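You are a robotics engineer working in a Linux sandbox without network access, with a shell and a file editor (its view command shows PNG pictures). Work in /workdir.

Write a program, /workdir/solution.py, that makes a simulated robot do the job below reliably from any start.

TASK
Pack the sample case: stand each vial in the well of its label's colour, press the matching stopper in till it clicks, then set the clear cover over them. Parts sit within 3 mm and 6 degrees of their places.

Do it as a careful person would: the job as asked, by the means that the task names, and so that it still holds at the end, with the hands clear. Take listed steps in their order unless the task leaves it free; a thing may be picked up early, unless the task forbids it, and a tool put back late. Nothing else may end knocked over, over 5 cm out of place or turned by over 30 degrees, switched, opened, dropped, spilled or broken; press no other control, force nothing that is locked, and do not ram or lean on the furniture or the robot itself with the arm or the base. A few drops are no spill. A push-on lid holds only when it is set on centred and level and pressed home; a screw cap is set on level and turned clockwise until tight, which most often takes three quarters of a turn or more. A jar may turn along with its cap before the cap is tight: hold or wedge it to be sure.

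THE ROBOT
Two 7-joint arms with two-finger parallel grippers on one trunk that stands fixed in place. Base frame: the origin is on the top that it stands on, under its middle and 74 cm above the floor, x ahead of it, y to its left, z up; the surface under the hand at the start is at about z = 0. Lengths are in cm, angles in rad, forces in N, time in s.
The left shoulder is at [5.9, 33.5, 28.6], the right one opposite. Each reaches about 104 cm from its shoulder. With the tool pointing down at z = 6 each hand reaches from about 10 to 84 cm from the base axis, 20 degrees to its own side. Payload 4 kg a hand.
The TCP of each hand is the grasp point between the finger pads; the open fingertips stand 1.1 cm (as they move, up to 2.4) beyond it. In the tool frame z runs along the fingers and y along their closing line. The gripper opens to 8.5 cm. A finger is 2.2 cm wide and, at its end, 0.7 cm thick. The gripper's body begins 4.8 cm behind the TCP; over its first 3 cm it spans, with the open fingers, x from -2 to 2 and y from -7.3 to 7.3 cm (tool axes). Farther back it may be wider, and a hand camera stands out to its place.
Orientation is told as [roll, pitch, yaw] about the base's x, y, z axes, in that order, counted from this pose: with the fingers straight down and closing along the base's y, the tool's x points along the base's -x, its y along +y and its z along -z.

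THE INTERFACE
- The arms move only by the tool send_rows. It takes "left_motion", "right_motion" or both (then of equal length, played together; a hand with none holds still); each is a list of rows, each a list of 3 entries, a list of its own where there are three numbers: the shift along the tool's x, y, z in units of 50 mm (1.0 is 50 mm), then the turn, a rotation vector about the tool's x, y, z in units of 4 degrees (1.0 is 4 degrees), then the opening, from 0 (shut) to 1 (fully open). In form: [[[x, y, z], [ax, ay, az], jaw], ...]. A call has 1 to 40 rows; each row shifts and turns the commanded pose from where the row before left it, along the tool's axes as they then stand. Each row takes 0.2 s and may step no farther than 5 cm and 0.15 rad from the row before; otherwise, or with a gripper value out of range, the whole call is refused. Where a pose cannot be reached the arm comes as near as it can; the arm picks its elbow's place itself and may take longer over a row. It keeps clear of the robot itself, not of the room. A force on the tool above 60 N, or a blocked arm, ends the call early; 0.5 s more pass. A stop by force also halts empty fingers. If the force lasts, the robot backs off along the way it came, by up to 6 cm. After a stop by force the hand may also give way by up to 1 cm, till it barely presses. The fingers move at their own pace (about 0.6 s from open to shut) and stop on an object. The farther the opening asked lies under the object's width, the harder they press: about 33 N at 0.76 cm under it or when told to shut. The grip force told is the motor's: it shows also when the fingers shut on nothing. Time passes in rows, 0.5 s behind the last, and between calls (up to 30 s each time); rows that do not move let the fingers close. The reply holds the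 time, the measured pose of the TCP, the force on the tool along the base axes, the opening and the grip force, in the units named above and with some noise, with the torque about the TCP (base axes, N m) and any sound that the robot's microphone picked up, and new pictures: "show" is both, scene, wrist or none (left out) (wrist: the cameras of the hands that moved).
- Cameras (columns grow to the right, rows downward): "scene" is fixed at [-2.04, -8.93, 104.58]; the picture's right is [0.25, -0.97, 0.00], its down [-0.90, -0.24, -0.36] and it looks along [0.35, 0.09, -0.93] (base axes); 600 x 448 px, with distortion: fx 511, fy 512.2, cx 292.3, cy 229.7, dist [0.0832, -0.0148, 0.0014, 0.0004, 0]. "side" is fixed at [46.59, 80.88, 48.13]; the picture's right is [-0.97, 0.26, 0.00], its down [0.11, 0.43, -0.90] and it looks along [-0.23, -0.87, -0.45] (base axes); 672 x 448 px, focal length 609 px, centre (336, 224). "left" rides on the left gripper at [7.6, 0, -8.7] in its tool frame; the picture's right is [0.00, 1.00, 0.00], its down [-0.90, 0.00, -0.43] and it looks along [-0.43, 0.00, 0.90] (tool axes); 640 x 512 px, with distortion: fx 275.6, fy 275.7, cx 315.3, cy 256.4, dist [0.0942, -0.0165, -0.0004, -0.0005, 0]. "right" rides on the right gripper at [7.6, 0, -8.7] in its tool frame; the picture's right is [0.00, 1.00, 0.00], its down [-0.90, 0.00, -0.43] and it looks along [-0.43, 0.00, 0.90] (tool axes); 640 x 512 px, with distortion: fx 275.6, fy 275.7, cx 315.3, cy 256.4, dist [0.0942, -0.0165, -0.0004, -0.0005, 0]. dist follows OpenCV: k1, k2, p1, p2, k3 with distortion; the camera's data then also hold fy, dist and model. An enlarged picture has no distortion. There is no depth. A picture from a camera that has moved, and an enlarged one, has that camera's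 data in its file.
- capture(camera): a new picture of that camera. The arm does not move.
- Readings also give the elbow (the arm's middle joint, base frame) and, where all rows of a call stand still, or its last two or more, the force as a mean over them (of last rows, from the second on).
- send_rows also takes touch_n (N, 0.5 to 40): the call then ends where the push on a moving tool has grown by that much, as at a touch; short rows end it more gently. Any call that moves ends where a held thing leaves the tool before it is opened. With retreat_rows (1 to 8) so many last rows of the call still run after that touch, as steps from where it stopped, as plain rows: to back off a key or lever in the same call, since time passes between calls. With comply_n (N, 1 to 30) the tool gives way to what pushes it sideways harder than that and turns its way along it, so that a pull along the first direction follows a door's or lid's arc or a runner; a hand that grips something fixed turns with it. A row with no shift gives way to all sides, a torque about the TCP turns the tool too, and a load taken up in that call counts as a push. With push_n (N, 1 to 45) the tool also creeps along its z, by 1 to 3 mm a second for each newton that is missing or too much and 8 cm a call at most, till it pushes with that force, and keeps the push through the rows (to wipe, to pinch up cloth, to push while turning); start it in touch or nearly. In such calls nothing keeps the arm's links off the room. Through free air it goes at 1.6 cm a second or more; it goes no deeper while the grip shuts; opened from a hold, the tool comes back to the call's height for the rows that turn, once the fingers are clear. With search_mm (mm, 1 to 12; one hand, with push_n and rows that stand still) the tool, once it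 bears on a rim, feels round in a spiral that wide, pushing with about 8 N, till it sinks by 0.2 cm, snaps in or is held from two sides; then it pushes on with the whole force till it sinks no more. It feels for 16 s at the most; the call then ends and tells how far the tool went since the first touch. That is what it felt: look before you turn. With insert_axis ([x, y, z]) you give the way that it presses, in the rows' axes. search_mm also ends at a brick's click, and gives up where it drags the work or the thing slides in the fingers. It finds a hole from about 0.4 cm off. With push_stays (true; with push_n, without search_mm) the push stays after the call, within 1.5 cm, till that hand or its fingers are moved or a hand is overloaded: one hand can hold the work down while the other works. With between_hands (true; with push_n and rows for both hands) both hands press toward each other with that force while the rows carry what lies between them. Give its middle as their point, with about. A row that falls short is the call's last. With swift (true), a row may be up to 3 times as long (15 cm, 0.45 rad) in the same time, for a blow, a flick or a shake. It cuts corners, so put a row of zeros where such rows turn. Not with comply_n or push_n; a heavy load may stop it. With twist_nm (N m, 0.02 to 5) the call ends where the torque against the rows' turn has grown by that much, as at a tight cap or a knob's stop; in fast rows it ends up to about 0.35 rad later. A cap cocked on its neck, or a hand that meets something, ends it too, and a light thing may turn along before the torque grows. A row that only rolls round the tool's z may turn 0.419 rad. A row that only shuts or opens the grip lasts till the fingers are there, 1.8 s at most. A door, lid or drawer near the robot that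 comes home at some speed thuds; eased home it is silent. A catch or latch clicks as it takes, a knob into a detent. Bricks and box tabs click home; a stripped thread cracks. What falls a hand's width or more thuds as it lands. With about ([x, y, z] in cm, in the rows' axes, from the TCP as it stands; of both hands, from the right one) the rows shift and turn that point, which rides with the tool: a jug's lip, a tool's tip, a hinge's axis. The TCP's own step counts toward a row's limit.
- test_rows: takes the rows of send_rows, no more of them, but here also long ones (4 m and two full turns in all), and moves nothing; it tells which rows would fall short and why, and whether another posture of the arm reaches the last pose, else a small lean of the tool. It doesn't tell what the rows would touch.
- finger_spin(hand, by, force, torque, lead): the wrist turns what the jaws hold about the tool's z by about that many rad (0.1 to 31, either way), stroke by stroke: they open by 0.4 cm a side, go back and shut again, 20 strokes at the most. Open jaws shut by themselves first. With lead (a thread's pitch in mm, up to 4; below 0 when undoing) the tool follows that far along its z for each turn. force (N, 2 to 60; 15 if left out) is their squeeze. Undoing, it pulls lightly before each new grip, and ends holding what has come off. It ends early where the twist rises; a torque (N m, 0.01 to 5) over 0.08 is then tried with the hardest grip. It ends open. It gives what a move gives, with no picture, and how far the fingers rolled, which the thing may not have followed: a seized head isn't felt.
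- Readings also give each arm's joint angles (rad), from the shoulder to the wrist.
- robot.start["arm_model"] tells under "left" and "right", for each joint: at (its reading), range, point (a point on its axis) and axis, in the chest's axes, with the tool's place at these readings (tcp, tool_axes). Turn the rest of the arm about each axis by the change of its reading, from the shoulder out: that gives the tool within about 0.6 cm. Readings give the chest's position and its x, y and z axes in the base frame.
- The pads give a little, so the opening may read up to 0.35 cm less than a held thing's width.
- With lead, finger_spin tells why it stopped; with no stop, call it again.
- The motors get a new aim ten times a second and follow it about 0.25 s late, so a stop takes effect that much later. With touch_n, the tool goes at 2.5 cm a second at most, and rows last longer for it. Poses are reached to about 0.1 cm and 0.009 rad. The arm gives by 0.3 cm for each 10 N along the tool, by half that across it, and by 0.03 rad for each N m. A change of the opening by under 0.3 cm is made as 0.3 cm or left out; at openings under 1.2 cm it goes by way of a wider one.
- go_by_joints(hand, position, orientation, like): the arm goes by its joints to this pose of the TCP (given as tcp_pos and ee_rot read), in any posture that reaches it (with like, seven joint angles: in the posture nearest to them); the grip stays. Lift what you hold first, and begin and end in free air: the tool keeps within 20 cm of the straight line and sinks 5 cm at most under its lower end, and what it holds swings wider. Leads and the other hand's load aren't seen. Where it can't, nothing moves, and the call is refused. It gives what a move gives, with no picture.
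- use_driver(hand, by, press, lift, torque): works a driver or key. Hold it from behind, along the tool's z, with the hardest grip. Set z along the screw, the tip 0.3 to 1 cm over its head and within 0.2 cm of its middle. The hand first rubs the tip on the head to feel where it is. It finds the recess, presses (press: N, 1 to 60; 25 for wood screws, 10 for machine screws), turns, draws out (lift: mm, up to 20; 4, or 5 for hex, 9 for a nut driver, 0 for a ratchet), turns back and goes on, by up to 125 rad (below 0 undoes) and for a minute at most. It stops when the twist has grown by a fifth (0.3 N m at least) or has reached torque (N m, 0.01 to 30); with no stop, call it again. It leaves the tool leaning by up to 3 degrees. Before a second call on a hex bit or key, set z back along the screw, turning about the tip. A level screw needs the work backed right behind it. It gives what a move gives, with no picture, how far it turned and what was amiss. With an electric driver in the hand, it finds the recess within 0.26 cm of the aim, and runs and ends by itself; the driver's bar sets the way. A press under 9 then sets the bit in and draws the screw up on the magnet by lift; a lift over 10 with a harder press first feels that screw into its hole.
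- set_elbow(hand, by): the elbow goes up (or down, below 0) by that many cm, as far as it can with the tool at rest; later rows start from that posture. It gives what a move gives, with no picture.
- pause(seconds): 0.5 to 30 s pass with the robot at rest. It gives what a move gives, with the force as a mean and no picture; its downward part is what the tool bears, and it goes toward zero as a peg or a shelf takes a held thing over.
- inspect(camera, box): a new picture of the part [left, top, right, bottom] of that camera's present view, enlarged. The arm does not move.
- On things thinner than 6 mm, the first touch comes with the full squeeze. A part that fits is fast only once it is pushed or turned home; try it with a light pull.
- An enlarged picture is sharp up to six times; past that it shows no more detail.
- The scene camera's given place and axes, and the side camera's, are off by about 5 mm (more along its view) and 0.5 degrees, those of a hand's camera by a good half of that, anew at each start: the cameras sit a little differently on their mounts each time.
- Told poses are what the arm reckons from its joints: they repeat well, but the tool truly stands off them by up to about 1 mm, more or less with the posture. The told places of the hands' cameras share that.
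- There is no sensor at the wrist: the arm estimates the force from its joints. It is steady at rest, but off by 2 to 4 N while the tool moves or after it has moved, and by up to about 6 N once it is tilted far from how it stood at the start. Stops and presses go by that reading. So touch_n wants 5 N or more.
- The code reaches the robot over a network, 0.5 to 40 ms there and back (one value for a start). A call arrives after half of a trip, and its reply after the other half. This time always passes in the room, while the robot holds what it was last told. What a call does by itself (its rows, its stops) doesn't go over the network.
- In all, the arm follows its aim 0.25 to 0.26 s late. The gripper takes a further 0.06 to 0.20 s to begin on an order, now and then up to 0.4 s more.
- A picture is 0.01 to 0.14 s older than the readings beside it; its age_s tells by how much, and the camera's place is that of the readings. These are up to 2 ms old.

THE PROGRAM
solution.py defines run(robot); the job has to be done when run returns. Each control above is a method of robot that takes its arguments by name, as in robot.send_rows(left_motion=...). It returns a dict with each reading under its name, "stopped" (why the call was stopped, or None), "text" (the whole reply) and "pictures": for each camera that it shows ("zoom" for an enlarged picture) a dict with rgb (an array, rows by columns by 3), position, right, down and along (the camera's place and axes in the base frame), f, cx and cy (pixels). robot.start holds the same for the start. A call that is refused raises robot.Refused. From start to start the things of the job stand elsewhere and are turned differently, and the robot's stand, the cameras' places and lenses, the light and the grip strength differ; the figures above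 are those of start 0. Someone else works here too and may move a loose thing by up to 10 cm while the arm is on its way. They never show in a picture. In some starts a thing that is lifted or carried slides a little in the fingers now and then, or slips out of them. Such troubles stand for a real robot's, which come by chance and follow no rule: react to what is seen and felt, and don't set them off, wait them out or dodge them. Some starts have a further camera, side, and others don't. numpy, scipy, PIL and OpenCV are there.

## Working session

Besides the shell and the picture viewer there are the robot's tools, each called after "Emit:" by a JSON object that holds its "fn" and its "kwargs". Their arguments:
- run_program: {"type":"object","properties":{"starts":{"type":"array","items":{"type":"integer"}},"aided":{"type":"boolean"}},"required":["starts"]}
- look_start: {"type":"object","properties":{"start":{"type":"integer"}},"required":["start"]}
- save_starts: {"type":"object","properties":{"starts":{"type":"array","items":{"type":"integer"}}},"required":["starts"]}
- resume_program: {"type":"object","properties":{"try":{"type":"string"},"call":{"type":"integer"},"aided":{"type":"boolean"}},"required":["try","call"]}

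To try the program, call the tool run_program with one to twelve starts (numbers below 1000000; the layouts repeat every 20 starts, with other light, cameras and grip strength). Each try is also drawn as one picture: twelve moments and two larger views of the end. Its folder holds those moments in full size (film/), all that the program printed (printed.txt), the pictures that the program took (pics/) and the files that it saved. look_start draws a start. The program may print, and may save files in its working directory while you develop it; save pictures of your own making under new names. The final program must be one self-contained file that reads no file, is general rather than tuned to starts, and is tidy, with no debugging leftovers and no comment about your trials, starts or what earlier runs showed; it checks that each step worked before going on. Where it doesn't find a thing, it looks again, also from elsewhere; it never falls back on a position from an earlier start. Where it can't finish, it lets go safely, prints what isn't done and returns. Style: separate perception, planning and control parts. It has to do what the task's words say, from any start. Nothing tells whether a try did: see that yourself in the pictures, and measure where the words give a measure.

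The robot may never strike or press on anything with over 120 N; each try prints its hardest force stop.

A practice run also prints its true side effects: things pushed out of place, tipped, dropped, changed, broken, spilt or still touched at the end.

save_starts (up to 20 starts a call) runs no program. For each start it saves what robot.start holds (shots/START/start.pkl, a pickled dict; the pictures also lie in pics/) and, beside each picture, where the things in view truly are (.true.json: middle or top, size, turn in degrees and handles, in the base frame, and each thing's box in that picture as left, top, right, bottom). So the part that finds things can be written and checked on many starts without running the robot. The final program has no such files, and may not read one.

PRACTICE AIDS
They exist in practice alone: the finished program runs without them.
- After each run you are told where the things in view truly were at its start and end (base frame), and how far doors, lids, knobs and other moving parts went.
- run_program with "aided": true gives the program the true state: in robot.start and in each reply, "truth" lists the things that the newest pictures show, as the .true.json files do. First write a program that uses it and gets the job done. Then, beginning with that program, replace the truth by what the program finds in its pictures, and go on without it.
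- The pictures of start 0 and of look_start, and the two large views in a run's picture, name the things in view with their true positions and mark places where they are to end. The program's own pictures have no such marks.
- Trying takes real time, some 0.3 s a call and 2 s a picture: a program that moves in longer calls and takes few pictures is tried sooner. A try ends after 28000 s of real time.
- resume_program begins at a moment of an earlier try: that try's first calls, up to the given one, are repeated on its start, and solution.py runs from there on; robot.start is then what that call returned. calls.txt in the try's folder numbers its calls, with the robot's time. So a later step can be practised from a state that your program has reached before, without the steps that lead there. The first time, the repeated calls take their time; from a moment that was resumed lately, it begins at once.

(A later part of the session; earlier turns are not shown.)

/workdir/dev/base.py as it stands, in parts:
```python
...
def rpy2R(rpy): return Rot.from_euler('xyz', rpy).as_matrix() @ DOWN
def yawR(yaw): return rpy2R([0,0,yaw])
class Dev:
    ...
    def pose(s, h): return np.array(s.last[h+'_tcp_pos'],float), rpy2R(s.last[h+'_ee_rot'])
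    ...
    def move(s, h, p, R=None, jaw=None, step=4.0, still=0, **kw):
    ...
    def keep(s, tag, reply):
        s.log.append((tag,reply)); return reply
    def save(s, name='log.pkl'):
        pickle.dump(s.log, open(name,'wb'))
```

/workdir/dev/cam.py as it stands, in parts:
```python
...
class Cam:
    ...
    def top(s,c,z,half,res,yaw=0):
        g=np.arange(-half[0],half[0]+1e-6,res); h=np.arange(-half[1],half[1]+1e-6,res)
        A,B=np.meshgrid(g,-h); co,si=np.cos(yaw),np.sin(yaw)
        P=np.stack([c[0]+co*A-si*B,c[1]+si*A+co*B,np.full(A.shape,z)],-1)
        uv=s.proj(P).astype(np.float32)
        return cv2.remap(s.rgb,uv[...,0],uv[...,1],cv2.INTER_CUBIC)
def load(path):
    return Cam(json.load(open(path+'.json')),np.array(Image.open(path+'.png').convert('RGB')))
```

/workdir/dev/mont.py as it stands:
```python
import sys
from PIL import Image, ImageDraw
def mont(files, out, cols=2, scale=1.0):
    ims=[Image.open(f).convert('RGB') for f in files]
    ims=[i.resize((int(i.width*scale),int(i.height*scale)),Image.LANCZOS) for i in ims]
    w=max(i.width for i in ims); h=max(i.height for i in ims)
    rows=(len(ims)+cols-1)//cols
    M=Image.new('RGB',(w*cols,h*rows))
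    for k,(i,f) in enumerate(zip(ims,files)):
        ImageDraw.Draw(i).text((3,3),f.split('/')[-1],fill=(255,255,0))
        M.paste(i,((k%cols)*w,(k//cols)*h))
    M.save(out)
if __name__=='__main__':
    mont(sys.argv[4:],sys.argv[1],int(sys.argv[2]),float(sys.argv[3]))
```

View /workdir/view/a.png

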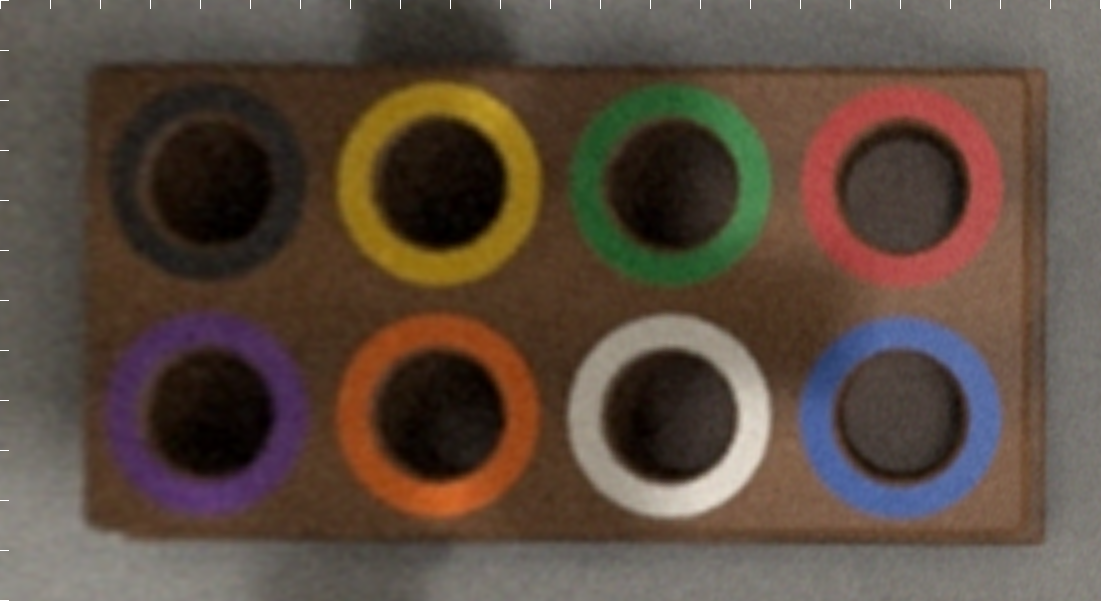

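```bash
cd /workdir; cat dev/base.py > solution.py; cat >> solution.py <<'EOF'
def run(robot):
    d=Dev(robot)
    T={t['name']:t for t in robot.start['truth']}
    cy=np.radians(T['sample case']['yaw']); cc=np.array(T['sample case']['centre'][:2])
    Rc=np.array([[np.cos(cy),-np.sin(cy)],[np.sin(cy),np.cos(cy)]])
    W=dict(red=(6.9,2.3),blue=(6.9,-2.3),green=(2.3,2.3),white=(2.3,-2.3),yellow=(-2.3,2.3),orange=(-2.3,-2.3),black=(-6.9,2.3),purple=(-6.9,-2.3))
    def say(tag,h,r):
        d.keep(tag,r)
        ex={k:v for k,v in r.items() if not k.startswith(('left_','right_','chest')) and k not in('text','truth','pictures','clock','stopped') and 'allow' not in k}
        print(tag,'t',r['clock'],'p',r[h+'_tcp_pos'],r[h+'_ee_rot'],'F',r[h+'_force'],'op',r[h+'_opening'],r[h+'_grasp_force'],'stop',r['stopped'],ex)
    def tr(r,*names):
        for t in r['truth']:
            if t['name'] in names: print('     truth',t['name'],t['centre'],t['tilt'],t['foot_top_z'])
    def still(h,n,jaw=None,**kw):
        if jaw is not None: d.jaw[h]=jaw
        d.last=robot.send_rows(**{h+'_motion':[[[0,0,0],[0,0,0],d.jaw[h]]]*n},**kw); return d.last
    def zoom(cam,box,tag): return d.keep(tag,robot.inspect(camera=cam,box=box))
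    R=yawR(0)
    for col,off in (('red',0.0),('green',0.15)):
        h='left'; v=np.array(T[col+' vial']['centre'][:2]); w=cc+Rc@np.array(W[col])+[off,0]
        say('over',h,d.move(h,[*v,11],R,jaw=0.45,still=1,show='wrist'))
        say('down',h,d.move(h,[*v,6.3],R,step=2,still=1))
        say('grip',h,still(h,1,jaw=0.0))
        say('lift',h,d.move(h,[*v,14],R,still=1,show='wrist'))
        zoom(h,[235,235,395,363],'vial in hand')
        say('carry',h,d.move(h,[*w,14],R,still=1))
        say('above',h,d.move(h,[*w,9.8],R,still=2,show='wrist'))
        zoom(h,[235,215,395,343],'vial above well')
        r=d.move(h,[*w,5.5],R,step=0.5,touch_n=8,show='wrist'); say('insert',h,r); print(r['text']); tr(r,col+' vial','sample case')
        if r[h+'_tcp_pos'][2]>8:
            r=still(h,5,push_n=8,search_mm=4,show='wrist'); say('search',h,r); print(r['text']); tr(r,col+' vial','sample case')
        say('open',h,still(h,1,jaw=0.42))
        p=d.pose(h)[0]
        r=d.move(h,[*p[:2],14],R,still=1,show='wrist'); say('up',h,r); tr(r,col+' vial','sample case')
    d.move('left',[40,25,25],R)
    zoom('side',[200,170,360,280],'side case')
    for col,off in (('green',0.0),('red',0.1)):
        h='right'; t=T[col+' stopper']; v=np.array(t['centre'][:2]); w=cc+Rc@np.array(W[col])+[off,0]; z=t['foot_top_z'][0]
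        say('high',h,d.move(h,[*v,15],R,jaw=0.45,still=1))
        say('over',h,d.move(h,[*v,8],R,jaw=0.45,still=1,show='wrist'))
        say('down',h,d.move(h,[*v,z+3.3],R,step=2,still=1))
        say('grip',h,still(h,1,jaw=0.0))
        zoom(h,[235,235,395,363],'stopper in hand')
        say('lift',h,d.move(h,[*v,14],R,still=1,show='wrist'))
        say('carry',h,d.move(h,[*w,14],R,still=1))
        say('above',h,d.move(h,[*w,10.5],R,still=2,show='wrist'))
        zoom(h,[235,215,395,343],'stopper above vial')
        zoom('side',[230,150,350,250],'side stopper')
        r=d.move(h,[*w,8.0],R,step=0.3,touch_n=6); say('touch',h,r)
        for f in (5,10,15,20,25,30):
            r=still(h,5,push_n=f); say('push%d'%f,h,r)
        print(r['text'])
        say('open',h,still(h,1,jaw=0.45))
        p=d.pose(h)[0]
        r=d.move(h,[*p[:2],14],R,still=1,show='wrist'); say('up',h,r); tr(r,col+' vial',col+' stopper','sample case')
    t=T['case cover']; v=np.array(t['centre'][:2]); ky=np.radians(t['yaw'])
    dy=(cy-ky+np.pi/2)%np.pi-np.pi/2
    R0=yawR(-dy/2); R1=yawR(dy/2); h='right'
    say('over',h,d.move(h,[*v,15],R0,jaw=0.45,still=1,show='wrist'))
    say('down',h,d.move(h,[*v,10.6],R0,step=2,still=1))
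    say('grip',h,still(h,1,jaw=0.0))
    r=d.move(h,[*v,20],R0,still=1,show='wrist'); say('lift',h,r); tr(r,'case cover')
    r=d.move(h,[*cc,20],R1,still=1,show='wrist'); say('carry',h,r); tr(r,'case cover')
    r=d.move(h,[*cc,14.2],R1,still=1,show='wrist'); say('above',h,r); tr(r,'case cover')
    r=d.move(h,[*cc,10],R1,step=0.5,touch_n=8,show='wrist'); say('set',h,r); tr(r,'case cover')
    say('open',h,still(h,1,jaw=0.45))
    r=d.move(h,[*cc,22],R1,still=1,show='wrist'); say('up',h,r); tr(r,'case cover','sample case')
    zoom('side',[190,140,370,290],'side case')
    d.save()
EOF
```

```text
(no output)
```

Emit:
{"fn": "run_program", "kwargs": {"starts": [0], "aided": true}}

```text
start 0: the program ran to its end; ended at 96 s after 73 calls; force stops 0; side effects: none; picture: runs/003_start0/film.png
truly, at the start (base frame, cm): sample case middle [33.8, -6.0, 1.6], turned -174.0 degrees; black vial middle [42.1, 24.4, 3.2], turned 72.0 degrees; yellow vial middle [41.8, 12.2, 3.2], turned 24.0 degrees; green vial middle [47.0, 23.6, 3.2], turned 104.0 degrees; red vial middle [42.3, 32.2, 3.2], turned -86.0 degrees; purple vial middle [44.4, 17.5, 3.2], turned 176.0 degrees; orange vial middle [35.4, 20.2, 3.2], turned 179.0 degrees; white vial middle [36.4, 14.7, 3.2], turned -95.0 degrees; blue vial middle [31.9, 12.7, 3.2], turned 98.0 degrees; case cover middle [44.8, -33.4, 5.0], turned -103.0 degrees; black stopper middle [16.1, -24.2, 1.0], turned 129.0 degrees; yellow stopper middle [31.5, -41.2, 1.4], turned -140.0 degrees; green stopper middle [35.8, -22.7, 1.4], turned -12.0 degrees; red stopper middle [47.4, -18.9, 1.0], turned 73.0 degrees; purple stopper middle [18.8, -33.9, 1.0], turned 26.0 degrees; orange stopper middle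 [29.0, -32.9, 1.4], turned 39.0 degrees
truly, at the end (base frame, cm): sample case middle [33.7, -5.9, 1.6], turned -174.0 degrees; black vial middle [42.1, 24.4, 3.2], turned 72.0 degrees; yellow vial middle [41.8, 12.2, 3.2], turned 24.0 degrees; green vial middle [31.6, -8.5, 4.0], turned 107.0 degrees; red vial middle [27.0, -8.9, 4.0], turned -86.0 degrees; purple vial middle [44.4, 17.5, 3.2], turned 176.0 degrees; orange vial middle [35.4, 20.2, 3.2], turned 179.0 degrees; white vial middle [36.4, 14.7, 3.2], turned -95.0 degrees; blue vial middle [31.9, 12.7, 3.2], turned 98.0 degrees; case cover middle [33.8, -5.9, 5.8], turned -174.0 degrees; black stopper middle [16.1, -24.2, 1.0], turned 129.0 degrees; yellow stopper middle [31.5, -41.2, 1.4], turned -140.0 degrees; green stopper middle [31.6, -8.5, 6.9], turned -11.0 degrees; red stopper middle [47.4, -18.9, 1.0], turned 73.0 degrees; purple stopper middle [18.8, -33.9, 1.0], turned 26.0 degrees; orange stopper middle [29.0, -32.9, 1.4], turned 39.0 degrees
35, 1.852, 0.175, 1.119, 2.728]
left_elbow: [14.71, 37.19, 69.5]
right_tcp_pos: [27.58, -8.8, 9.0]
right_ee_rot: [0.0, -0.017, -0.002]
right_force: [0.2, -3.7, 29.8]
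right_mean force: [0.09, -3.75, 29.6]
right_ft_torque: [0.13, -0.55, 0.01]
right_opening: 0.0
right_grasp_force: 23.0
right_joint angles: [0.178, 0.607, -0.935, 2.199, 0.805, 0.714, 1.464]
right_elbow: [29.3, -29.61, 63.4]
right joints allow a turn about the tool's z of: [6.283, -2.094]
chest position: [-0.01, 0.01, 28.57]
chest axes: [[1.0, 0.0, 0.0003], [0.0, 1.0, -0.0001], [-0.0003, 0.0001, 1.0]]
open t 81.5 p [27.63, -8.76, 9.08] [0.0, -0.017, -0.002] F [-0.3, -0.6, 1.0] op 3.8 0.1 stop None {}
up t 82.6 p [27.4, -8.98, 12.88] [0.0, 0.012, 0.0] F [0.3, -0.3, -0.3] op 3.8 0.1 stop None {}
     truth sample case [33.7, -5.9, 1.6] 0 [0.0, 3.2]
     truth red vial [27.0, -8.9, 4.0] 0 [1.2, 6.7]
     truth red stopper [47.4, -18.9, 1.0] 0 [0.0, 2.0]
over t 84.9 p [44.85, -33.46, 14.91] [0.007, 0.003, 0.622] F [-0.3, -1.0, 0.3] op 3.8 0.1 stop None {}
down t 86.2 p [44.77, -33.38, 10.59] [-0.005, 0.002, 0.62] F [0.3, -0.9, 1.6] op 3.8 0.1 stop None {}
grip t 87.1 p [44.78, -33.42, 10.61] [-0.007, 0.002, 0.62] F [0.5, -2.1, 1.5] op 2.2 32.6 stop None {}
lift t 88.4 p [44.74, -33.34, 20.0] [0.003, -0.004, 0.62] F [0.0, -0.6, -1.8] op 2.2 32.2 stop None {}
     truth case cover [44.7, -33.3, 14.4] 1 [9.7, 19.1]
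carry t 90.9 p [33.94, -5.99, 19.94] [-0.004, 0.005, -0.623] F [0.7, -1.2, -2.0] op 2.2 33.5 stop None {}
     truth case cover [33.9, -6.0, 14.3] 0 [9.7, 19.0]
above t 92.0 p [33.78, -6.01, 14.24] [0.0, 0.0, -0.621] F [0.3, 0.4, -0.8] op 2.2 32.9 stop None {}
     truth case cover [33.7, -6.0, 8.6] 0 [4.0, 13.3]
set t 94.2 p [33.82, -5.95, 11.44] [0.003, -0.004, -0.616] F [-0.6, -0.5, -1.1] op 2.2 33.1 stop stopped in row 8 (right hand): the force on the tool changed by as much as was asked; the commanded pose now lies on the row's line, as far along as the tool got {'stopped in row 8 (right hand)': "the force on the tool changed by as much as was asked; the commanded pose now lies on the row's line, as far along as the tool got"}
     truth case cover [33.8, -5.9, 5.8] 0 [1.2, 10.4]
open t 95.1 p [33.82, -6.04, 11.43] [0.005, -0.004, -0.616] F [-0.7, -0.1, 0.9] op 3.8 0.1 stop None {}
up t 96.4 p [33.82, -5.98, 22.03] [0.004, -0.002, -0.625] F [0.6, 0.1, 0.1] op 3.8 0.0 stop None {}
     truth sample case [33.7, -5.9, 1.6] 0 [0.0, 3.2]
     truth case cover [33.8, -5.9, 5.8] 0 [1.2, 10.4]
```

```bash
cd /workdir; grep -v -E '^(left_|right_|chest|clock|right joints|left joints)' runs/003_start0/printed.txt | cut -c1-260 | head -90; ls runs/003_start0/pics | grep png | tr '\n' ' '
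```

```text
over t 1.9 p [42.24, 32.17, 11.01] [-0.003, 0.0, -0.002] F [-1.4, 2.0, -0.7] op 3.83 0.0 stop None {}
down t 3.3 p [42.34, 32.22, 6.29] [-0.002, 0.0, -0.002] F [-0.3, 1.1, -0.9] op 3.83 0.0 stop None {}
grip t 4.4 p [42.34, 32.22, 6.29] [0.007, 0.002, -0.002] F [-1.1, 0.9, -1.2] op 2.41 32.8 stop None {}
lift t 5.5 p [42.32, 32.21, 14.0] [-0.002, -0.002, 0.007] F [-1.5, 1.8, -1.7] op 2.41 32.5 stop None {}
carry t 8.4 p [26.98, -8.93, 14.08] [-0.003, -0.003, 0.0] F [-1.4, 2.3, -1.7] op 2.41 32.8 stop None {}
above t 9.7 p [27.18, -8.93, 9.8] [-0.002, 0.003, -0.007] F [-0.2, 2.0, -1.3] op 2.41 32.5 stop None {}
insert t 11.9 p [27.13, -9.06, 7.07] [0.0, 0.005, 0.002] F [-0.9, 1.3, -1.9] op 2.41 32.6 stop stopped in row 8 (left hand): the force on the tool changed by as much as was asked; the commanded pose now lies on the row's line, as far along as the tool got {'st
stopped in row 8 (left hand): the force on the tool changed by as much as was asked; the commanded pose now lies on the row's line, as far along as the tool got
     truth sample case [33.8, -6.0, 1.6] 0 [0.0, 3.2]
     truth red vial [27.1, -9.1, 4.0] 1 [1.2, 6.7]
open t 12.8 p [27.13, -9.06, 7.06] [0.0, 0.005, 0.002] F [-0.9, 1.1, -2.0] op 3.6 0.0 stop None {}
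up t 13.9 p [27.19, -9.08, 14.03] [0.002, -0.003, 0.002] F [-0.2, 2.4, -0.1] op 3.6 0.0 stop None {}
     truth sample case [33.8, -6.0, 1.6] 0 [0.0, 3.2]
     truth red vial [27.1, -9.1, 4.0] 0 [1.2, 6.7]
over t 16.6 p [47.06, 23.59, 11.0] [0.0, -0.003, 0.002] F [-0.2, 1.6, -0.5] op 3.87 0.0 stop None {}
down t 17.9 p [46.98, 23.54, 6.23] [-0.002, 0.004, -0.007] F [-0.7, 2.8, -0.2] op 3.87 0.0 stop None {}
grip t 19.0 p [46.96, 23.55, 6.34] [-0.002, 0.004, -0.007] F [-0.7, 3.0, 0.3] op 2.37 32.8 stop None {}
lift t 20.1 p [47.07, 23.57, 14.0] [0.001, -0.004, 0.002] F [-1.7, 2.3, -1.2] op 2.37 33.2 stop None {}
carry t 22.6 p [31.78, -8.61, 13.94] [-0.005, 0.004, 0.0] F [-1.5, 0.7, -0.6] op 2.37 32.9 stop None {}
above t 23.9 p [31.92, -8.37, 9.81] [0.005, 0.0, 0.004] F [-1.3, 3.0, -0.4] op 2.37 32.6 stop None {}
insert t 25.2 p [31.94, -8.42, 9.12] [0.007, 0.0, 0.004] F [-1.2, 3.5, 1.3] op 2.37 33.5 stop stopped in row 4 (left hand): the force on the tool changed by as much as was asked; the commanded pose now lies on the row's line, as far along as the tool got {'sto
stopped in row 4 (left hand): the force on the tool changed by as much as was asked; the commanded pose now lies on the row's line, as far along as the tool got
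     truth sample case [33.8, -6.0, 1.6] 0 [0.0, 3.2]
     truth green vial [32.0, -8.3, 6.0] 1 [3.2, 8.7]
search t 30.8 p [31.62, -8.51, 7.11] [-0.005, -0.004, 0.003] F [-1.4, 2.2, 0.0] op 2.37 33.1 stop stopped in row 5 (left hand): it sank and bears again, or is held from two sides; the commanded pose is now the measured one {'the left tool went since the first 
the left tool went since the first touch: [-0.32, -0.08, -1.98]
stopped in row 5 (left hand): it sank and bears again, or is held from two sides; the commanded pose is now the measured one
     truth sample case [33.7, -5.9, 1.6] 0 [0.0, 3.2]
     truth green vial [31.7, -8.5, 4.0] 0 [1.2, 6.7]
open t 31.8 p [31.63, -8.5, 7.09] [-0.005, -0.004, 0.003] F [-1.0, 2.3, -0.3] op 3.56 0.1 stop None {}
up t 32.9 p [31.59, -8.57, 14.01] [0.004, 0.0, 0.002] F [-0.5, 1.7, -1.1] op 3.56 0.1 stop None {}
     truth sample case [33.7, -5.9, 1.6] 0 [0.0, 3.2]
     truth green vial [31.7, -8.5, 4.0] 0 [1.2, 6.7]
high t 37.2 p [35.79, -22.7, 15.0] [0.0, 0.003, 0.002] F [-0.3, -1.5, -0.1] op 3.83 0.1 stop None {}
over t 38.3 p [35.82, -22.69, 8.0] [0.002, -0.003, 0.002] F [-0.6, -1.6, -0.2] op 3.83 0.0 stop None {}
down t 39.6 p [35.83, -22.72, 3.7] [0.002, -0.002, 0.0] F [0.3, 0.0, 0.6] op 3.83 0.1 stop None {}
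grip t 40.8 p [35.83, -22.72, 3.7] [0.002, -0.002, 0.0] F [0.2, 0.0, 0.6] op 2.52 32.6 stop None {}
lift t 42.1 p [35.75, -22.68, 13.97] [0.0, 0.002, -0.007] F [-0.8, -0.9, 0.1] op 2.52 32.9 stop None {}
carry t 43.6 p [31.68, -8.49, 13.9] [-0.004, 0.0, 0.002] F [-0.2, -2.7, 0.1] op 2.52 32.8 stop None {}
above t 44.7 p [31.75, -8.53, 10.63] [-0.004, 0.0, 0.0] F [0.1, -0.5, 0.4] op 2.52 33.2 stop None {}
touch t 46.6 p [31.81, -8.49, 9.31] [0.005, 0.003, 0.0] F [0.4, -0.6, 1.9] op 2.52 32.5 stop stopped in row 7 (right hand): the force on the tool changed by as much as was asked; the commanded pose now lies on the row's line, as far along as the tool got {'sto
push5 t 48.1 p [31.82, -8.5, 9.3] [0.005, 0.002, 0.0] F [0.1, -0.5, 3.2] op 2.52 33.1 stop None {}
push10 t 49.6 p [31.84, -8.5, 9.28] [0.007, 0.004, 0.002] F [-1.1, -0.3, 8.4] op 2.52 33.2 stop None {}
push15 t 51.1 p [31.86, -8.47, 9.27] [0.005, 0.002, 0.002] F [-1.8, -1.2, 13.6] op 2.52 32.9 stop None {}
push20 t 52.6 p [31.81, -8.46, 9.13] [0.005, 0.0, 0.002] F [-1.7, -1.6, 19.1] op 2.52 32.8 stop None {'heard': 'snap'}
push25 t 54.1 p [31.84, -8.41, 9.09] [0.005, -0.005, 0.005] F [-1.8, -2.4, 24.0] op 2.52 32.8 stop None {}
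push30 t 55.6 p [31.86, -8.38, 8.83] [0.005, -0.005, 0.005] F [-1.5, -2.6, 26.8] op 2.52 32.6 stop None {}
open t 57.6 p [31.84, -8.41, 8.87] [0.005, -0.005, 0.005] F [0.5, 0.3, 0.5] op 3.87 0.1 stop None {}
up t 58.7 p [31.86, -8.53, 12.97] [0.004, 0.002, -0.005] F [0.5, -0.5, 1.1] op 3.87 0.0 stop None {}
     truth sample case [33.7, -5.9, 1.6] 0 [0.0, 3.2]
     truth green vial [31.6, -8.5, 4.0] 0 [1.2, 6.7]
     truth green stopper [31.6, -8.5, 6.9] 0 [5.9, 7.9]
high t 60.4 p [47.38, -18.94, 14.93] [-0.007, 0.003, -0.002] F [-0.5, 0.2, -0.2] op 3.87 0.1 stop None {}
over t 61.5 p [47.38, -18.8, 8.04] [0.0, 0.0, 0.009] F [0.3, -0.9, 0.7] op 3.87 0.1 stop None {}
down t 62.9 p [47.59, -18.7, 5.16] [-0.051, -0.007, -0.005] F [-6.6, -0.3, 40.5] op 4.08 6.7 stop None {}
grip t 64.0 p [48.17, -18.12, 4.96] [-0.021, -0.01, 0.0] F [7.7, 7.9, 31.4] op 0.0 19.7 stop None {}
lift t 65.3 p [46.81, -19.86, 12.29] [0.024, 0.007, -0.002] F [0.2, 0.0, 1.1] op 0.0 20.2 stop None {}
carry t 67.3 p [27.23, -8.99, 14.06] [-0.002, 0.002, 0.0] F [0.3, -0.4, -0.4] op 0.0 19.8 stop None {}
above t 68.4 p [27.31, -9.01, 10.54] [-0.002, 0.003, 0.0] F [-0.4, -0.9, 0.8] op 0.0 20.0 stop None {}
touch t 70.5 p [27.37, -9.01, 9.1] [-0.002, 0.002, 0.0] F [-0.1, -0.5, 2.5] op 0.0 22.7 stop stopped in row 7 (right hand): the force on the tool changed by as much as was asked; the commanded pose now lies on the row's line, as far along as the tool got {'sto
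push5 t 72.0 p [27.34, -8.99, 9.1] [-0.002, -0.002, -0.002] F [0.4, -0.8, 3.8] op 0.0 22.5 stop None {}
push10 t 73.5 p [27.4, -8.92, 9.06] [0.001, -0.005, -0.002] F [-0.3, -1.5, 9.1] op 0.0 22.9 stop None {}
push15 t 75.0 p [27.49, -8.91, 9.06] [0.0, -0.009, -0.002] F [0.2, -1.9, 14.5] op 0.0 22.9 stop None {}
push20 t 76.5 p [27.56, -8.8, 9.02] [0.0, -0.014, -0.002] F [0.5, -2.9, 22.2] op 0.0 22.6 stop None {}
push25 t 78.0 p [27.56, -8.8, 9.01] [0.0, -0.016, -0.002] F [0.6, -2.9, 24.6] op 0.0 22.9 stop None {}
push30 t 79.5 p [27.58, -8.8, 9.0] [0.0, -0.017, -0.002] F [0.2, -3.7, 29.8] op 0.0 23.0 stop None {}
open t 81.5 p [27.63, -8.76, 9.08] [0.0, -0.017, -0.002] F [-0.3, -0.6, 1.0] op 3.8 0.1 stop None {}
up t 82.6 p [27.4, -8.98, 12.88] [0.0, 0.012, 0.0] F [0.3, -0.3, -0.3] op 3.8 0.1 stop None {}
     truth sample case [33.7, -5.9, 1.6] 0 [0.0, 3.2]
     truth red vial [27.0, -8.9, 4.0] 0 [1.2, 6.7]
     truth red stopper [47.4, -18.9, 1.0] 0 [0.0, 2.0]
over t 84.9 p [44.85, -33.46, 14.91] [0.007, 0.003, 0.622] F [-0.3, -1.0, 0.3] op 3.8 0.1 stop None {}
down t 86.2 p [44.77, -33.38, 10.59] [-0.005, 0.002, 0.62] F [0.3, -0.9, 1.6] op 3.8 0.1 stop None {}
grip t 87.1 p [44.78, -33.42, 10.61] [-0.007, 0.002, 0.62] F [0.5, -2.1, 1.5] op 2.2 32.6 stop None {}
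lift t 88.4 p [44.74, -33.34, 20.0] [0.003, -0.004, 0.62] F [0.0, -0.6, -1.8] op 2.2 32.2 stop None {}
     truth case cover [44.7, -33.3, 14.4] 1 [9.7, 19.1]
carry t 90.9 p [33.94, -5.99, 19.94] [-0.004, 0.005, -0.623] F [0.7, -1.2, -2.0] op 2.2 33.5 stop None {}
     truth case cover [33.9, -6.0, 14.3] 0 [9.7, 19.0]
above t 92.0 p [33.78, -6.01, 14.24] [0.0, 0.0, -0.621] F [0.3, 0.4, -0.8] op 2.2 32.9 stop None {}
     truth case cover [33.7, -6.0, 8.6] 0 [4.0, 13.3]
set t 94.2 p [33.82, -5.95, 11.44] [0.003, -0.004, -0.616] F [-0.6, -0.5, -1.1] op 2.2 33.1 stop stopped in row 8 (right hand): the force on the tool changed by as much as was asked; the commanded pose now lies on the row's line, as far along as the tool got {
     truth case cover [33.8, -5.9, 5.8] 0 [1.2, 10.4]
open t 95.1 p [33.82, -6.04, 11.43] [0.005, -0.004, -0.616] F [-0.7, -0.1, 0.9] op 3.8 0.1 stop None {}
up t 96.4 p [33.82, -5.98, 22.03] [0.004, -0.002, -0.625] F [0.6, 0.1, 0.1] op 3.8 0.0 stop None {}
     truth sample case [33.7, -5.9, 1.6] 0 [0.0, 3.2]
     truth case cover [33.8, -5.9, 5.8] 0 [1.2, 10.4]
000_left.png 000_right.png 000_scene.png 000_side.png 001_left.png 004_left.png 006_zoom.png 008_left.png 009_zoom.png 010_left.png 013_left.png 014_left.png 018_left.png 019_zoom.png 021_left.png 023_zoom.png 024_left.png 025_left.png 028_left.png 030_zoom.png 033_right.png 036_zoom.png 037_right.png 040_right.png 041_zoom.png 042_zoom.png 053_right.png 055_right.png 059_zoom.png 060_right.png 063_right.png 064_zoom.png 065_zoom.png 076_right.png 077_right.png 081_right.png 082_right.png 084_right.png 085_right.png 087_right.png 089_zoom.png 
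```

```bash
cd /workdir; P=runs/003_start0/pics; python3 dev/mont.py view/a.png 3 0.7 $P/001_left.png $P/006_zoom.png $P/009_zoom.png $P/013_left.png $P/036_zoom.png $P/041_zoom.png $P/055_right.png $P/042_zoom.png $P/082_right.png; ls runs/003_start0/film
```

```text
00_0s.png
01_12s.png
02_18s.png
03_31s.png
04_37s.png
05_50s.png
06_56s.png
07_67s.png
08_73s.png
09_85s.png
10_91s.png
11_96s.png
```

View /workdir/view/a.png

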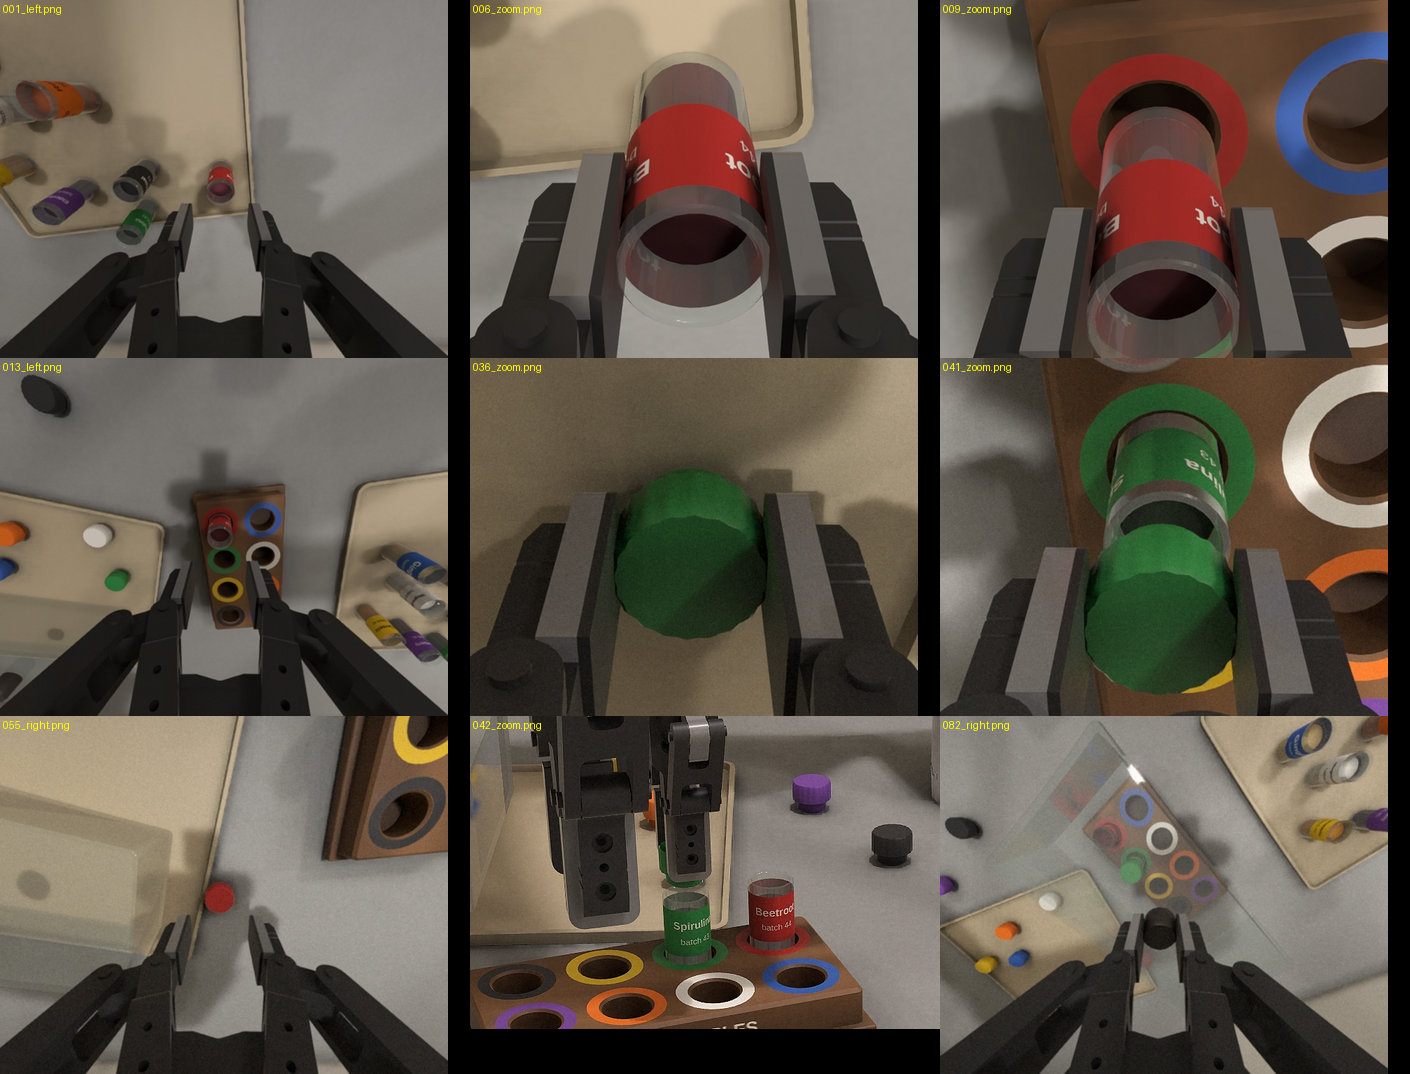

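View /workdir/runs/003_start0/film.png

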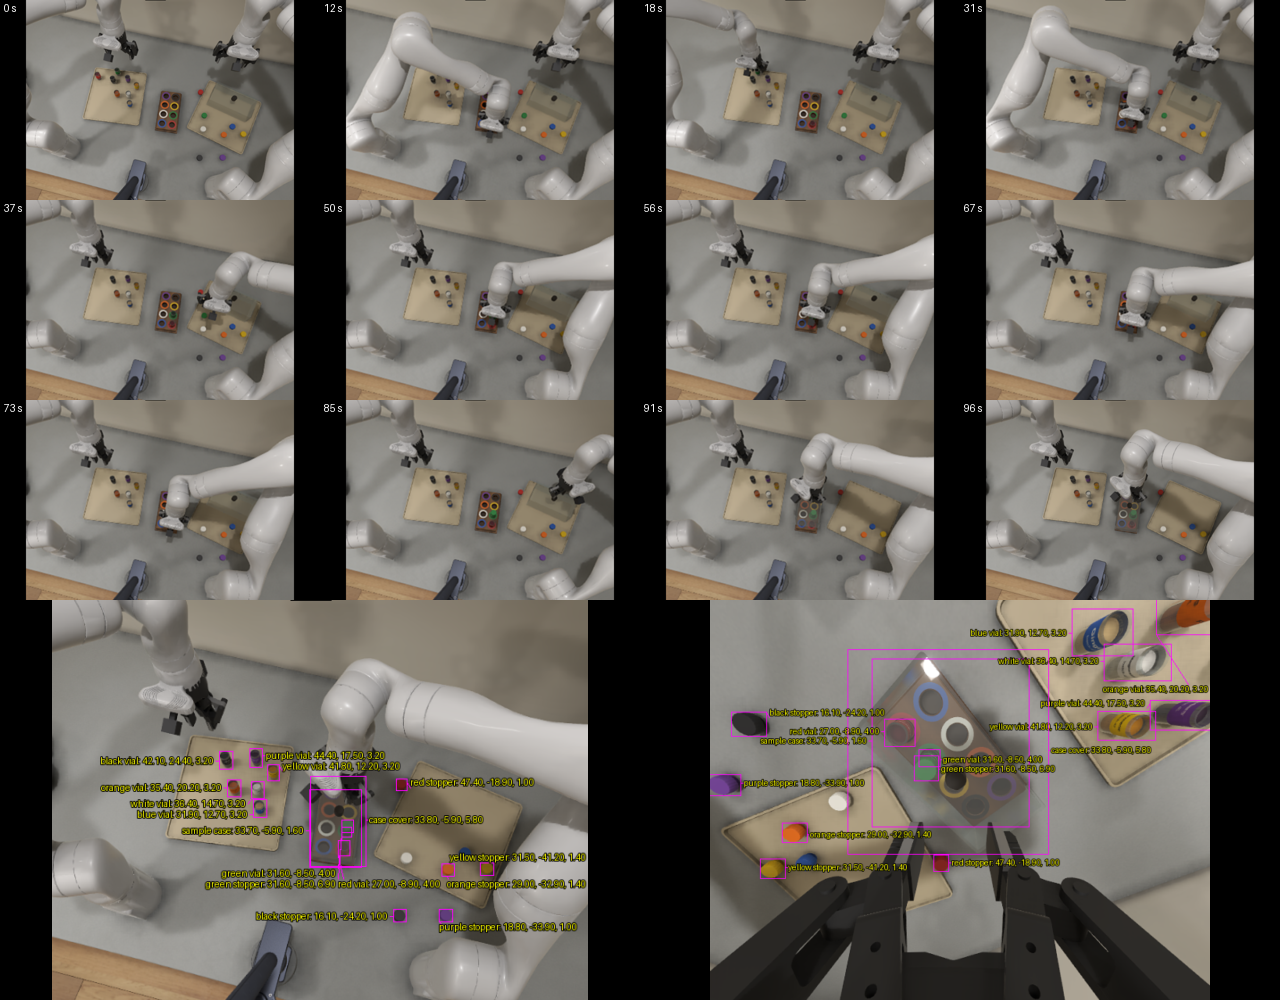

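```bash
cd /workdir; ls -l --time-style=full-iso runs/003_start0/ | cut -c30-; cat dev/base.py > solution.py; cat >> solution.py <<'EOF'
def run(robot):
    d=Dev(robot)
    t0=time.time()
    cam=robot.start['pictures']['side']
    def proj(P):
        q=np.array(P)-cam['position']; z=q@cam['along']
        return cam['cx']+cam['f']*(q@cam['right'])/z, cam['cy']+cam['f']*(q@cam['down'])/z
    def zoom(P,w,tag):
        u,v=proj(P); box=[int(u-w),int(v-w/1.5),int(u+w),int(v+w/1.5)]
        r=robot.inspect(camera='side',box=box); r['pose']=d.last; d.keep(tag,r)
    d.move('right',[40,-45,30],yawR(0))
    al=cam['along']; pitch=np.arcsin(-al[2]); az=np.arctan2(al[1],al[0])
    P=np.array([34,10,12.])
    # tool z along the picture's down, tool x toward the camera
    z=np.array(cam['down']); x=-np.array(al); y=np.cross(z,x)
    R=Rot.from_matrix(np.c_[x,y,z]).as_matrix()
    for name,RR in (('front',R@Rot.from_rotvec([0,0,np.pi]).as_matrix()),('profile',R@Rot.from_rotvec([0,0,np.pi/2]).as_matrix())):
        r=d.move('left',P,RR,jaw=0.45,still=3); print(name,r['left_tcp_pos'],r['left_ee_rot'],r['stopped'])
        zoom(P-RR[:,2]*9,165,name+' wide'); zoom(P-RR[:,2]*3,75,name)
    r=d.move('left',[38,5,14],yawR(0),still=3)
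    print('real',time.time()-t0)
    for ax in (0,1):
        for i in range(10):
            s=[0,0,0]; s[ax]=0.03/5
            r=robot.send_rows(left_motion=[[s,[0,0,0],0.45]]); print(ax,i,r['left_tcp_pos'],r['left_ee_rot'],r['left_joint angles'])
    for i in range(3):
        r=robot.pause(seconds=1); print('pause',r['left_tcp_pos'],r['left_ee_rot'])
    print('real',time.time()-t0)
    zoom([26,12,1],56,'rim')
    d.save()
EOF
```

```text
1419 1970-01-01 00:00:00.000000000 +0000 calls.txt
4096 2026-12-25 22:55:47.199299359 +0000 film
1218 1970-01-01 00:00:00.000000000 +0000 film.png
2942 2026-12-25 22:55:31.059298588 +0000 log.pkl
4096 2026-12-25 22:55:31.015896496 +0000 pics
3776 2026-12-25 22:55:30.255298549 +0000 printed.txt
5881 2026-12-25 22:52:41.389797954 +0000 solution.py
```

Emit:
{"fn": "run_program", "kwargs": {"starts": [0]}}

```text
start 0: the program ran to its end; ended at 32 s after 32 calls; force stops 0; side effects: none; picture: runs/004_start0/film.png
truly, at the start (base frame, cm): sample case middle [33.8, -6.0, 1.6], turned -174.0 degrees; black vial middle [42.1, 24.4, 3.2], turned 72.0 degrees; yellow vial middle [41.8, 12.2, 3.2], turned 24.0 degrees; green vial middle [47.0, 23.6, 3.2], turned 104.0 degrees; red vial middle [42.3, 32.2, 3.2], turned -86.0 degrees; purple vial middle [44.4, 17.5, 3.2], turned 176.0 degrees; orange vial middle [35.4, 20.2, 3.2], turned 179.0 degrees; white vial middle [36.4, 14.7, 3.2], turned -95.0 degrees; blue vial middle [31.9, 12.7, 3.2], turned 98.0 degrees; case cover middle [44.8, -33.4, 5.0], turned -103.0 degrees; black stopper middle [16.1, -24.2, 1.0], turned 129.0 degrees; yellow stopper middle [31.5, -41.2, 1.4], turned -140.0 degrees; green stopper middle [35.8, -22.7, 1.4],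 turned -12.0 degrees; red stopper middle [47.4, -18.9, 1.0], turned 73.0 degrees; purple stopper middle [18.8, -33.9, 1.0], turned 26.0 degrees; orange stopper middle [29.0, -32.9, 1.4], turned 39.0 degrees
truly, at the end (base frame, cm): sample case middle [33.8, -6.0, 1.6], turned -174.0 degrees; black vial middle [42.1, 24.4, 3.2], turned 72.0 degrees; yellow vial middle [41.8, 12.2, 3.2], turned 24.0 degrees; green vial middle [47.0, 23.6, 3.2], turned 104.0 degrees; red vial middle [42.3, 32.2, 3.2], turned -86.0 degrees; purple vial middle [44.4, 17.5, 3.2], turned 176.0 degrees; orange vial middle [35.4, 20.2, 3.2], turned 179.0 degrees; white vial middle [36.4, 14.7, 3.2], turned -95.0 degrees; blue vial middle [31.9, 12.7, 3.2], turned 98.0 degrees; case cover middle [44.8, -33.4, 5.0], turned -103.0 degrees; black stopper middle [16.1, -24.2, 1.0], turned 129.0 degrees; yellow stopper middle [31.5, -41.2, 1.4], turned -140.0 degrees; green stopper middle [35.8, -22.7, 1.4], turned -12.0 degrees; red stopper middle [47.4, -18.9, 1.0], turned 73.0 degrees; purple stopper middle [18.8, -33.9, 1.0], turned 26.0 degrees; orange stopper middle [29.0, -32.9, 1.4], turned 39.0 degrees
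front [33.95, 10.02, 12.02] [-0.003, -0.463, 1.313] None
profile [34.01, 9.98, 12.01] [-0.461, -0.002, 2.882] None
real 16.98943018913269
0 0 [38.01, 5.04, 13.99] [-0.002, -0.003, 0.0] [0.396, 0.522, -0.459, 1.822, 0.295, 0.862, 2.147]
0 1 [37.9, 5.02, 14.02] [-0.002, -0.003, 0.0] [0.396, 0.52, -0.459, 1.824, 0.295, 0.862, 2.145]
0 2 [37.91, 5.02, 14.02] [-0.002, -0.003, 0.0] [0.396, 0.52, -0.459, 1.824, 0.295, 0.862, 2.145]
0 3 [37.91, 5.02, 14.02] [-0.002, -0.002, 0.0] [0.396, 0.52, -0.459, 1.824, 0.295, 0.862, 2.145]
0 4 [37.82, 4.99, 14.01] [-0.002, -0.003, 0.0] [0.398, 0.52, -0.459, 1.827, 0.295, 0.86, 2.142]
0 5 [37.83, 5.0, 14.01] [-0.002, -0.003, 0.0] [0.398, 0.52, -0.459, 1.827, 0.295, 0.86, 2.142]
0 6 [37.83, 5.0, 14.01] [-0.002, -0.002, 0.0] [0.398, 0.52, -0.459, 1.827, 0.295, 0.86, 2.142]
0 7 [37.71, 4.96, 13.99] [-0.002, -0.002, 0.0] [0.4, 0.518, -0.459, 1.829, 0.295, 0.859, 2.14]
0 8 [37.72, 4.96, 14.01] [-0.002, -0.003, 0.0] [0.4, 0.518, -0.459, 1.829, 0.295, 0.86, 2.14]
0 9 [37.71, 4.96, 14.0] [-0.002, -0.002, 0.0] [0.4, 0.518, -0.459, 1.829, 0.295, 0.86, 2.14]
1 0 [37.7, 5.08, 13.97] [-0.002, -0.002, 0.0] [0.398, 0.517, -0.459, 1.831, 0.295, 0.859, 2.142]
1 1 [37.7, 5.07, 13.97] [-0.002, -0.003, 0.0] [0.398, 0.517, -0.459, 1.831, 0.295, 0.859, 2.142]
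1 2 [37.7, 5.07, 13.97] [-0.002, -0.002, 0.0] [0.398, 0.517, -0.459, 1.831, 0.295, 0.859, 2.142]
1 3 [37.67, 5.17, 13.98] [-0.002, -0.002, 0.0] [0.396, 0.515, -0.461, 1.834, 0.295, 0.857, 2.143]
1 4 [37.68, 5.17, 13.99] [-0.002, -0.003, 0.0] [0.396, 0.515, -0.459, 1.834, 0.295, 0.857, 2.142]
1 5 [37.67, 5.17, 13.99] [-0.002, -0.002, 0.0] [0.396, 0.515, -0.459, 1.834, 0.295, 0.857, 2.142]
1 6 [37.67, 5.17, 13.99] [-0.002, -0.002, 0.0] [0.396, 0.515, -0.459, 1.834, 0.295, 0.857, 2.143]
1 7 [37.64, 5.26, 13.98] [-0.002, -0.002, 0.0] [0.394, 0.515, -0.461, 1.836, 0.295, 0.855, 2.143]
1 8 [37.65, 5.25, 13.99] [-0.002, -0.003, 0.0] [0.394, 0.515, -0.461, 1.836, 0.295, 0.855, 2.143]
1 9 [37.65, 5.26, 13.98] [-0.002, -0.002, 0.0] [0.394, 0.515, -0.461, 1.836, 0.295, 0.855, 2.143]
pause [37.65, 5.25, 13.98] [-0.002, -0.002, 0.0]
pause [37.65, 5.25, 13.98] [-0.002, -0.002, 0.0]
pause [37.65, 5.25, 13.98] [-0.002, -0.002, 0.0]
real 38.85694766044617
```

```bash
cd /workdir; cat > dev/m2.py <<'EOF'
import sys,pickle; sys.path.insert(0,'dev')
from cam import *; from base import *
L=pickle.load(open('runs/004_start0/log.pkl','rb'))
out=[]
for tag,r in L[:4]:
    c=Cam(r['pictures']['zoom']); p=np.array(r['pose']['left_tcp_pos']); R=rpy2R(r['pose']['left_ee_rot'])
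    wide='wide' in tag; ax=1 if 'front' in tag else 0
    res=0.055 if wide else 0.025
    a=np.arange(-13 if wide else -8,13 if wide else 8,res); z=np.arange(-26 if wide else -9,4,res)
    A,Z=np.meshgrid(a,z); P=p+A[...,None]*R[:,ax]+Z[...,None]*R[:,2]
    uv=c.proj(P).astype(np.float32); im=cv2.remap(c.rgb,uv[...,0],uv[...,1],cv2.INTER_CUBIC)
    im=(255*(im/255.)**0.6).astype(np.uint8)
    st=2 if wide else 1
    for k in range(int(a[0]),int(a[-1])+1):
        if k%st==0:
            x=int((k-a[0])/res); im[::3,x]=(255,255,0); cv2.putText(im,str(k),(x,12),0,0.35,(0,255,255))
    for k in range(int(z[0]),int(z[-1])+1):
        if k%st==0:
            y=int((k-z[0])/res); im[y,::3]=(255,255,0); cv2.putText(im,str(k),(0,y),0,0.35,(0,255,255))
    Image.fromarray(im).save('view/g%d.png'%len(out)); out.append('view/g%d.png'%len(out))
from mont import mont
mont(out,'view/a.png',2)
EOF
python3 dev/m2.py; ls runs/004_start0/pics
```

```text
000_left.json
000_left.png
000_right.json
000_right.png
000_scene.json
000_scene.png
000_side.json
000_side.png
003_zoom.json
003_zoom.png
004_zoom.json
004_zoom.png
007_zoom.json
007_zoom.png
008_zoom.json
008_zoom.png
037_zoom.json
037_zoom.png
```

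View /workdir/view/a.png

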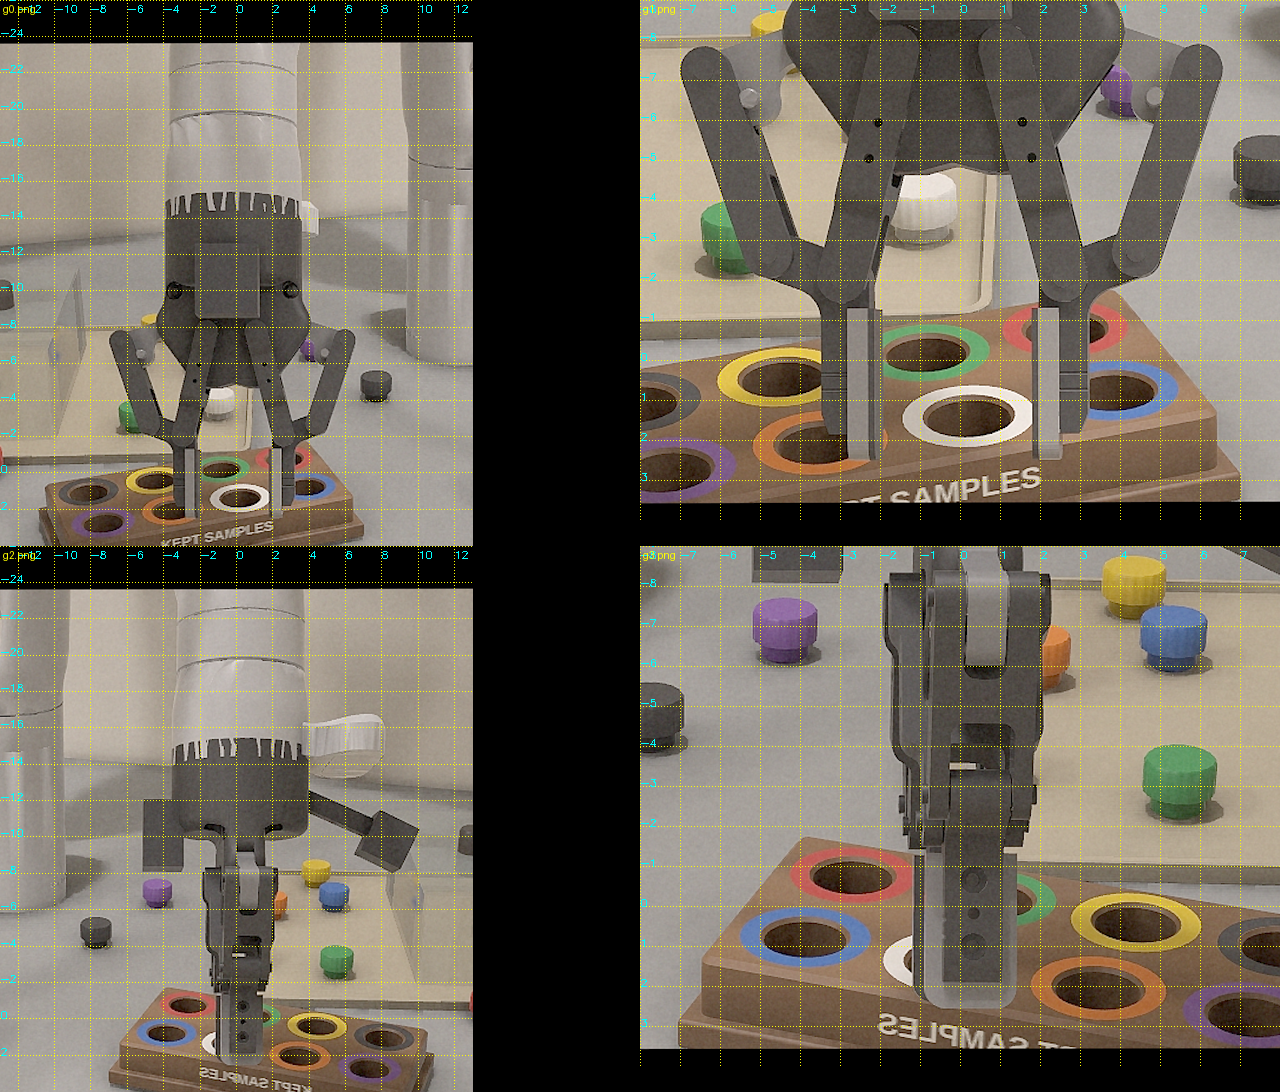

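```bash
cd /workdir; cat > dev/m3.py <<'EOF'
import sys,pickle; sys.path.insert(0,'dev')
from cam import *; from base import *
ims=[]
for s in (1,8,9,12,15,2):
    c=load(f'shots/{s}/pics/000_scene')
    im=c.top([25,-15],0,(50,75),0.25,0)
    im=np.ascontiguousarray(np.rot90(im))
    for x in range(-20,76,10):
        r=int((75-x)/0.25); im[min(r,400),::4]=(255,255,0); cv2.putText(im,str(x),(0,r),0,0.35,(0,255,255))
    for y in range(-90,61,10):
        k=int((60-y)/0.25); im[::4,k]=(255,255,0); cv2.putText(im,str(y),(k,10),0,0.35,(0,255,255))
    Image.fromarray(im).save('view/g%d.png'%s); ims.append('view/g%d.png'%s)
from mont import mont
mont(ims[:5]+['runs/004_start0/pics/037_zoom.png'],'view/a.png',2)
EOF
python3 dev/m3.py
```

```text
(no output)
```

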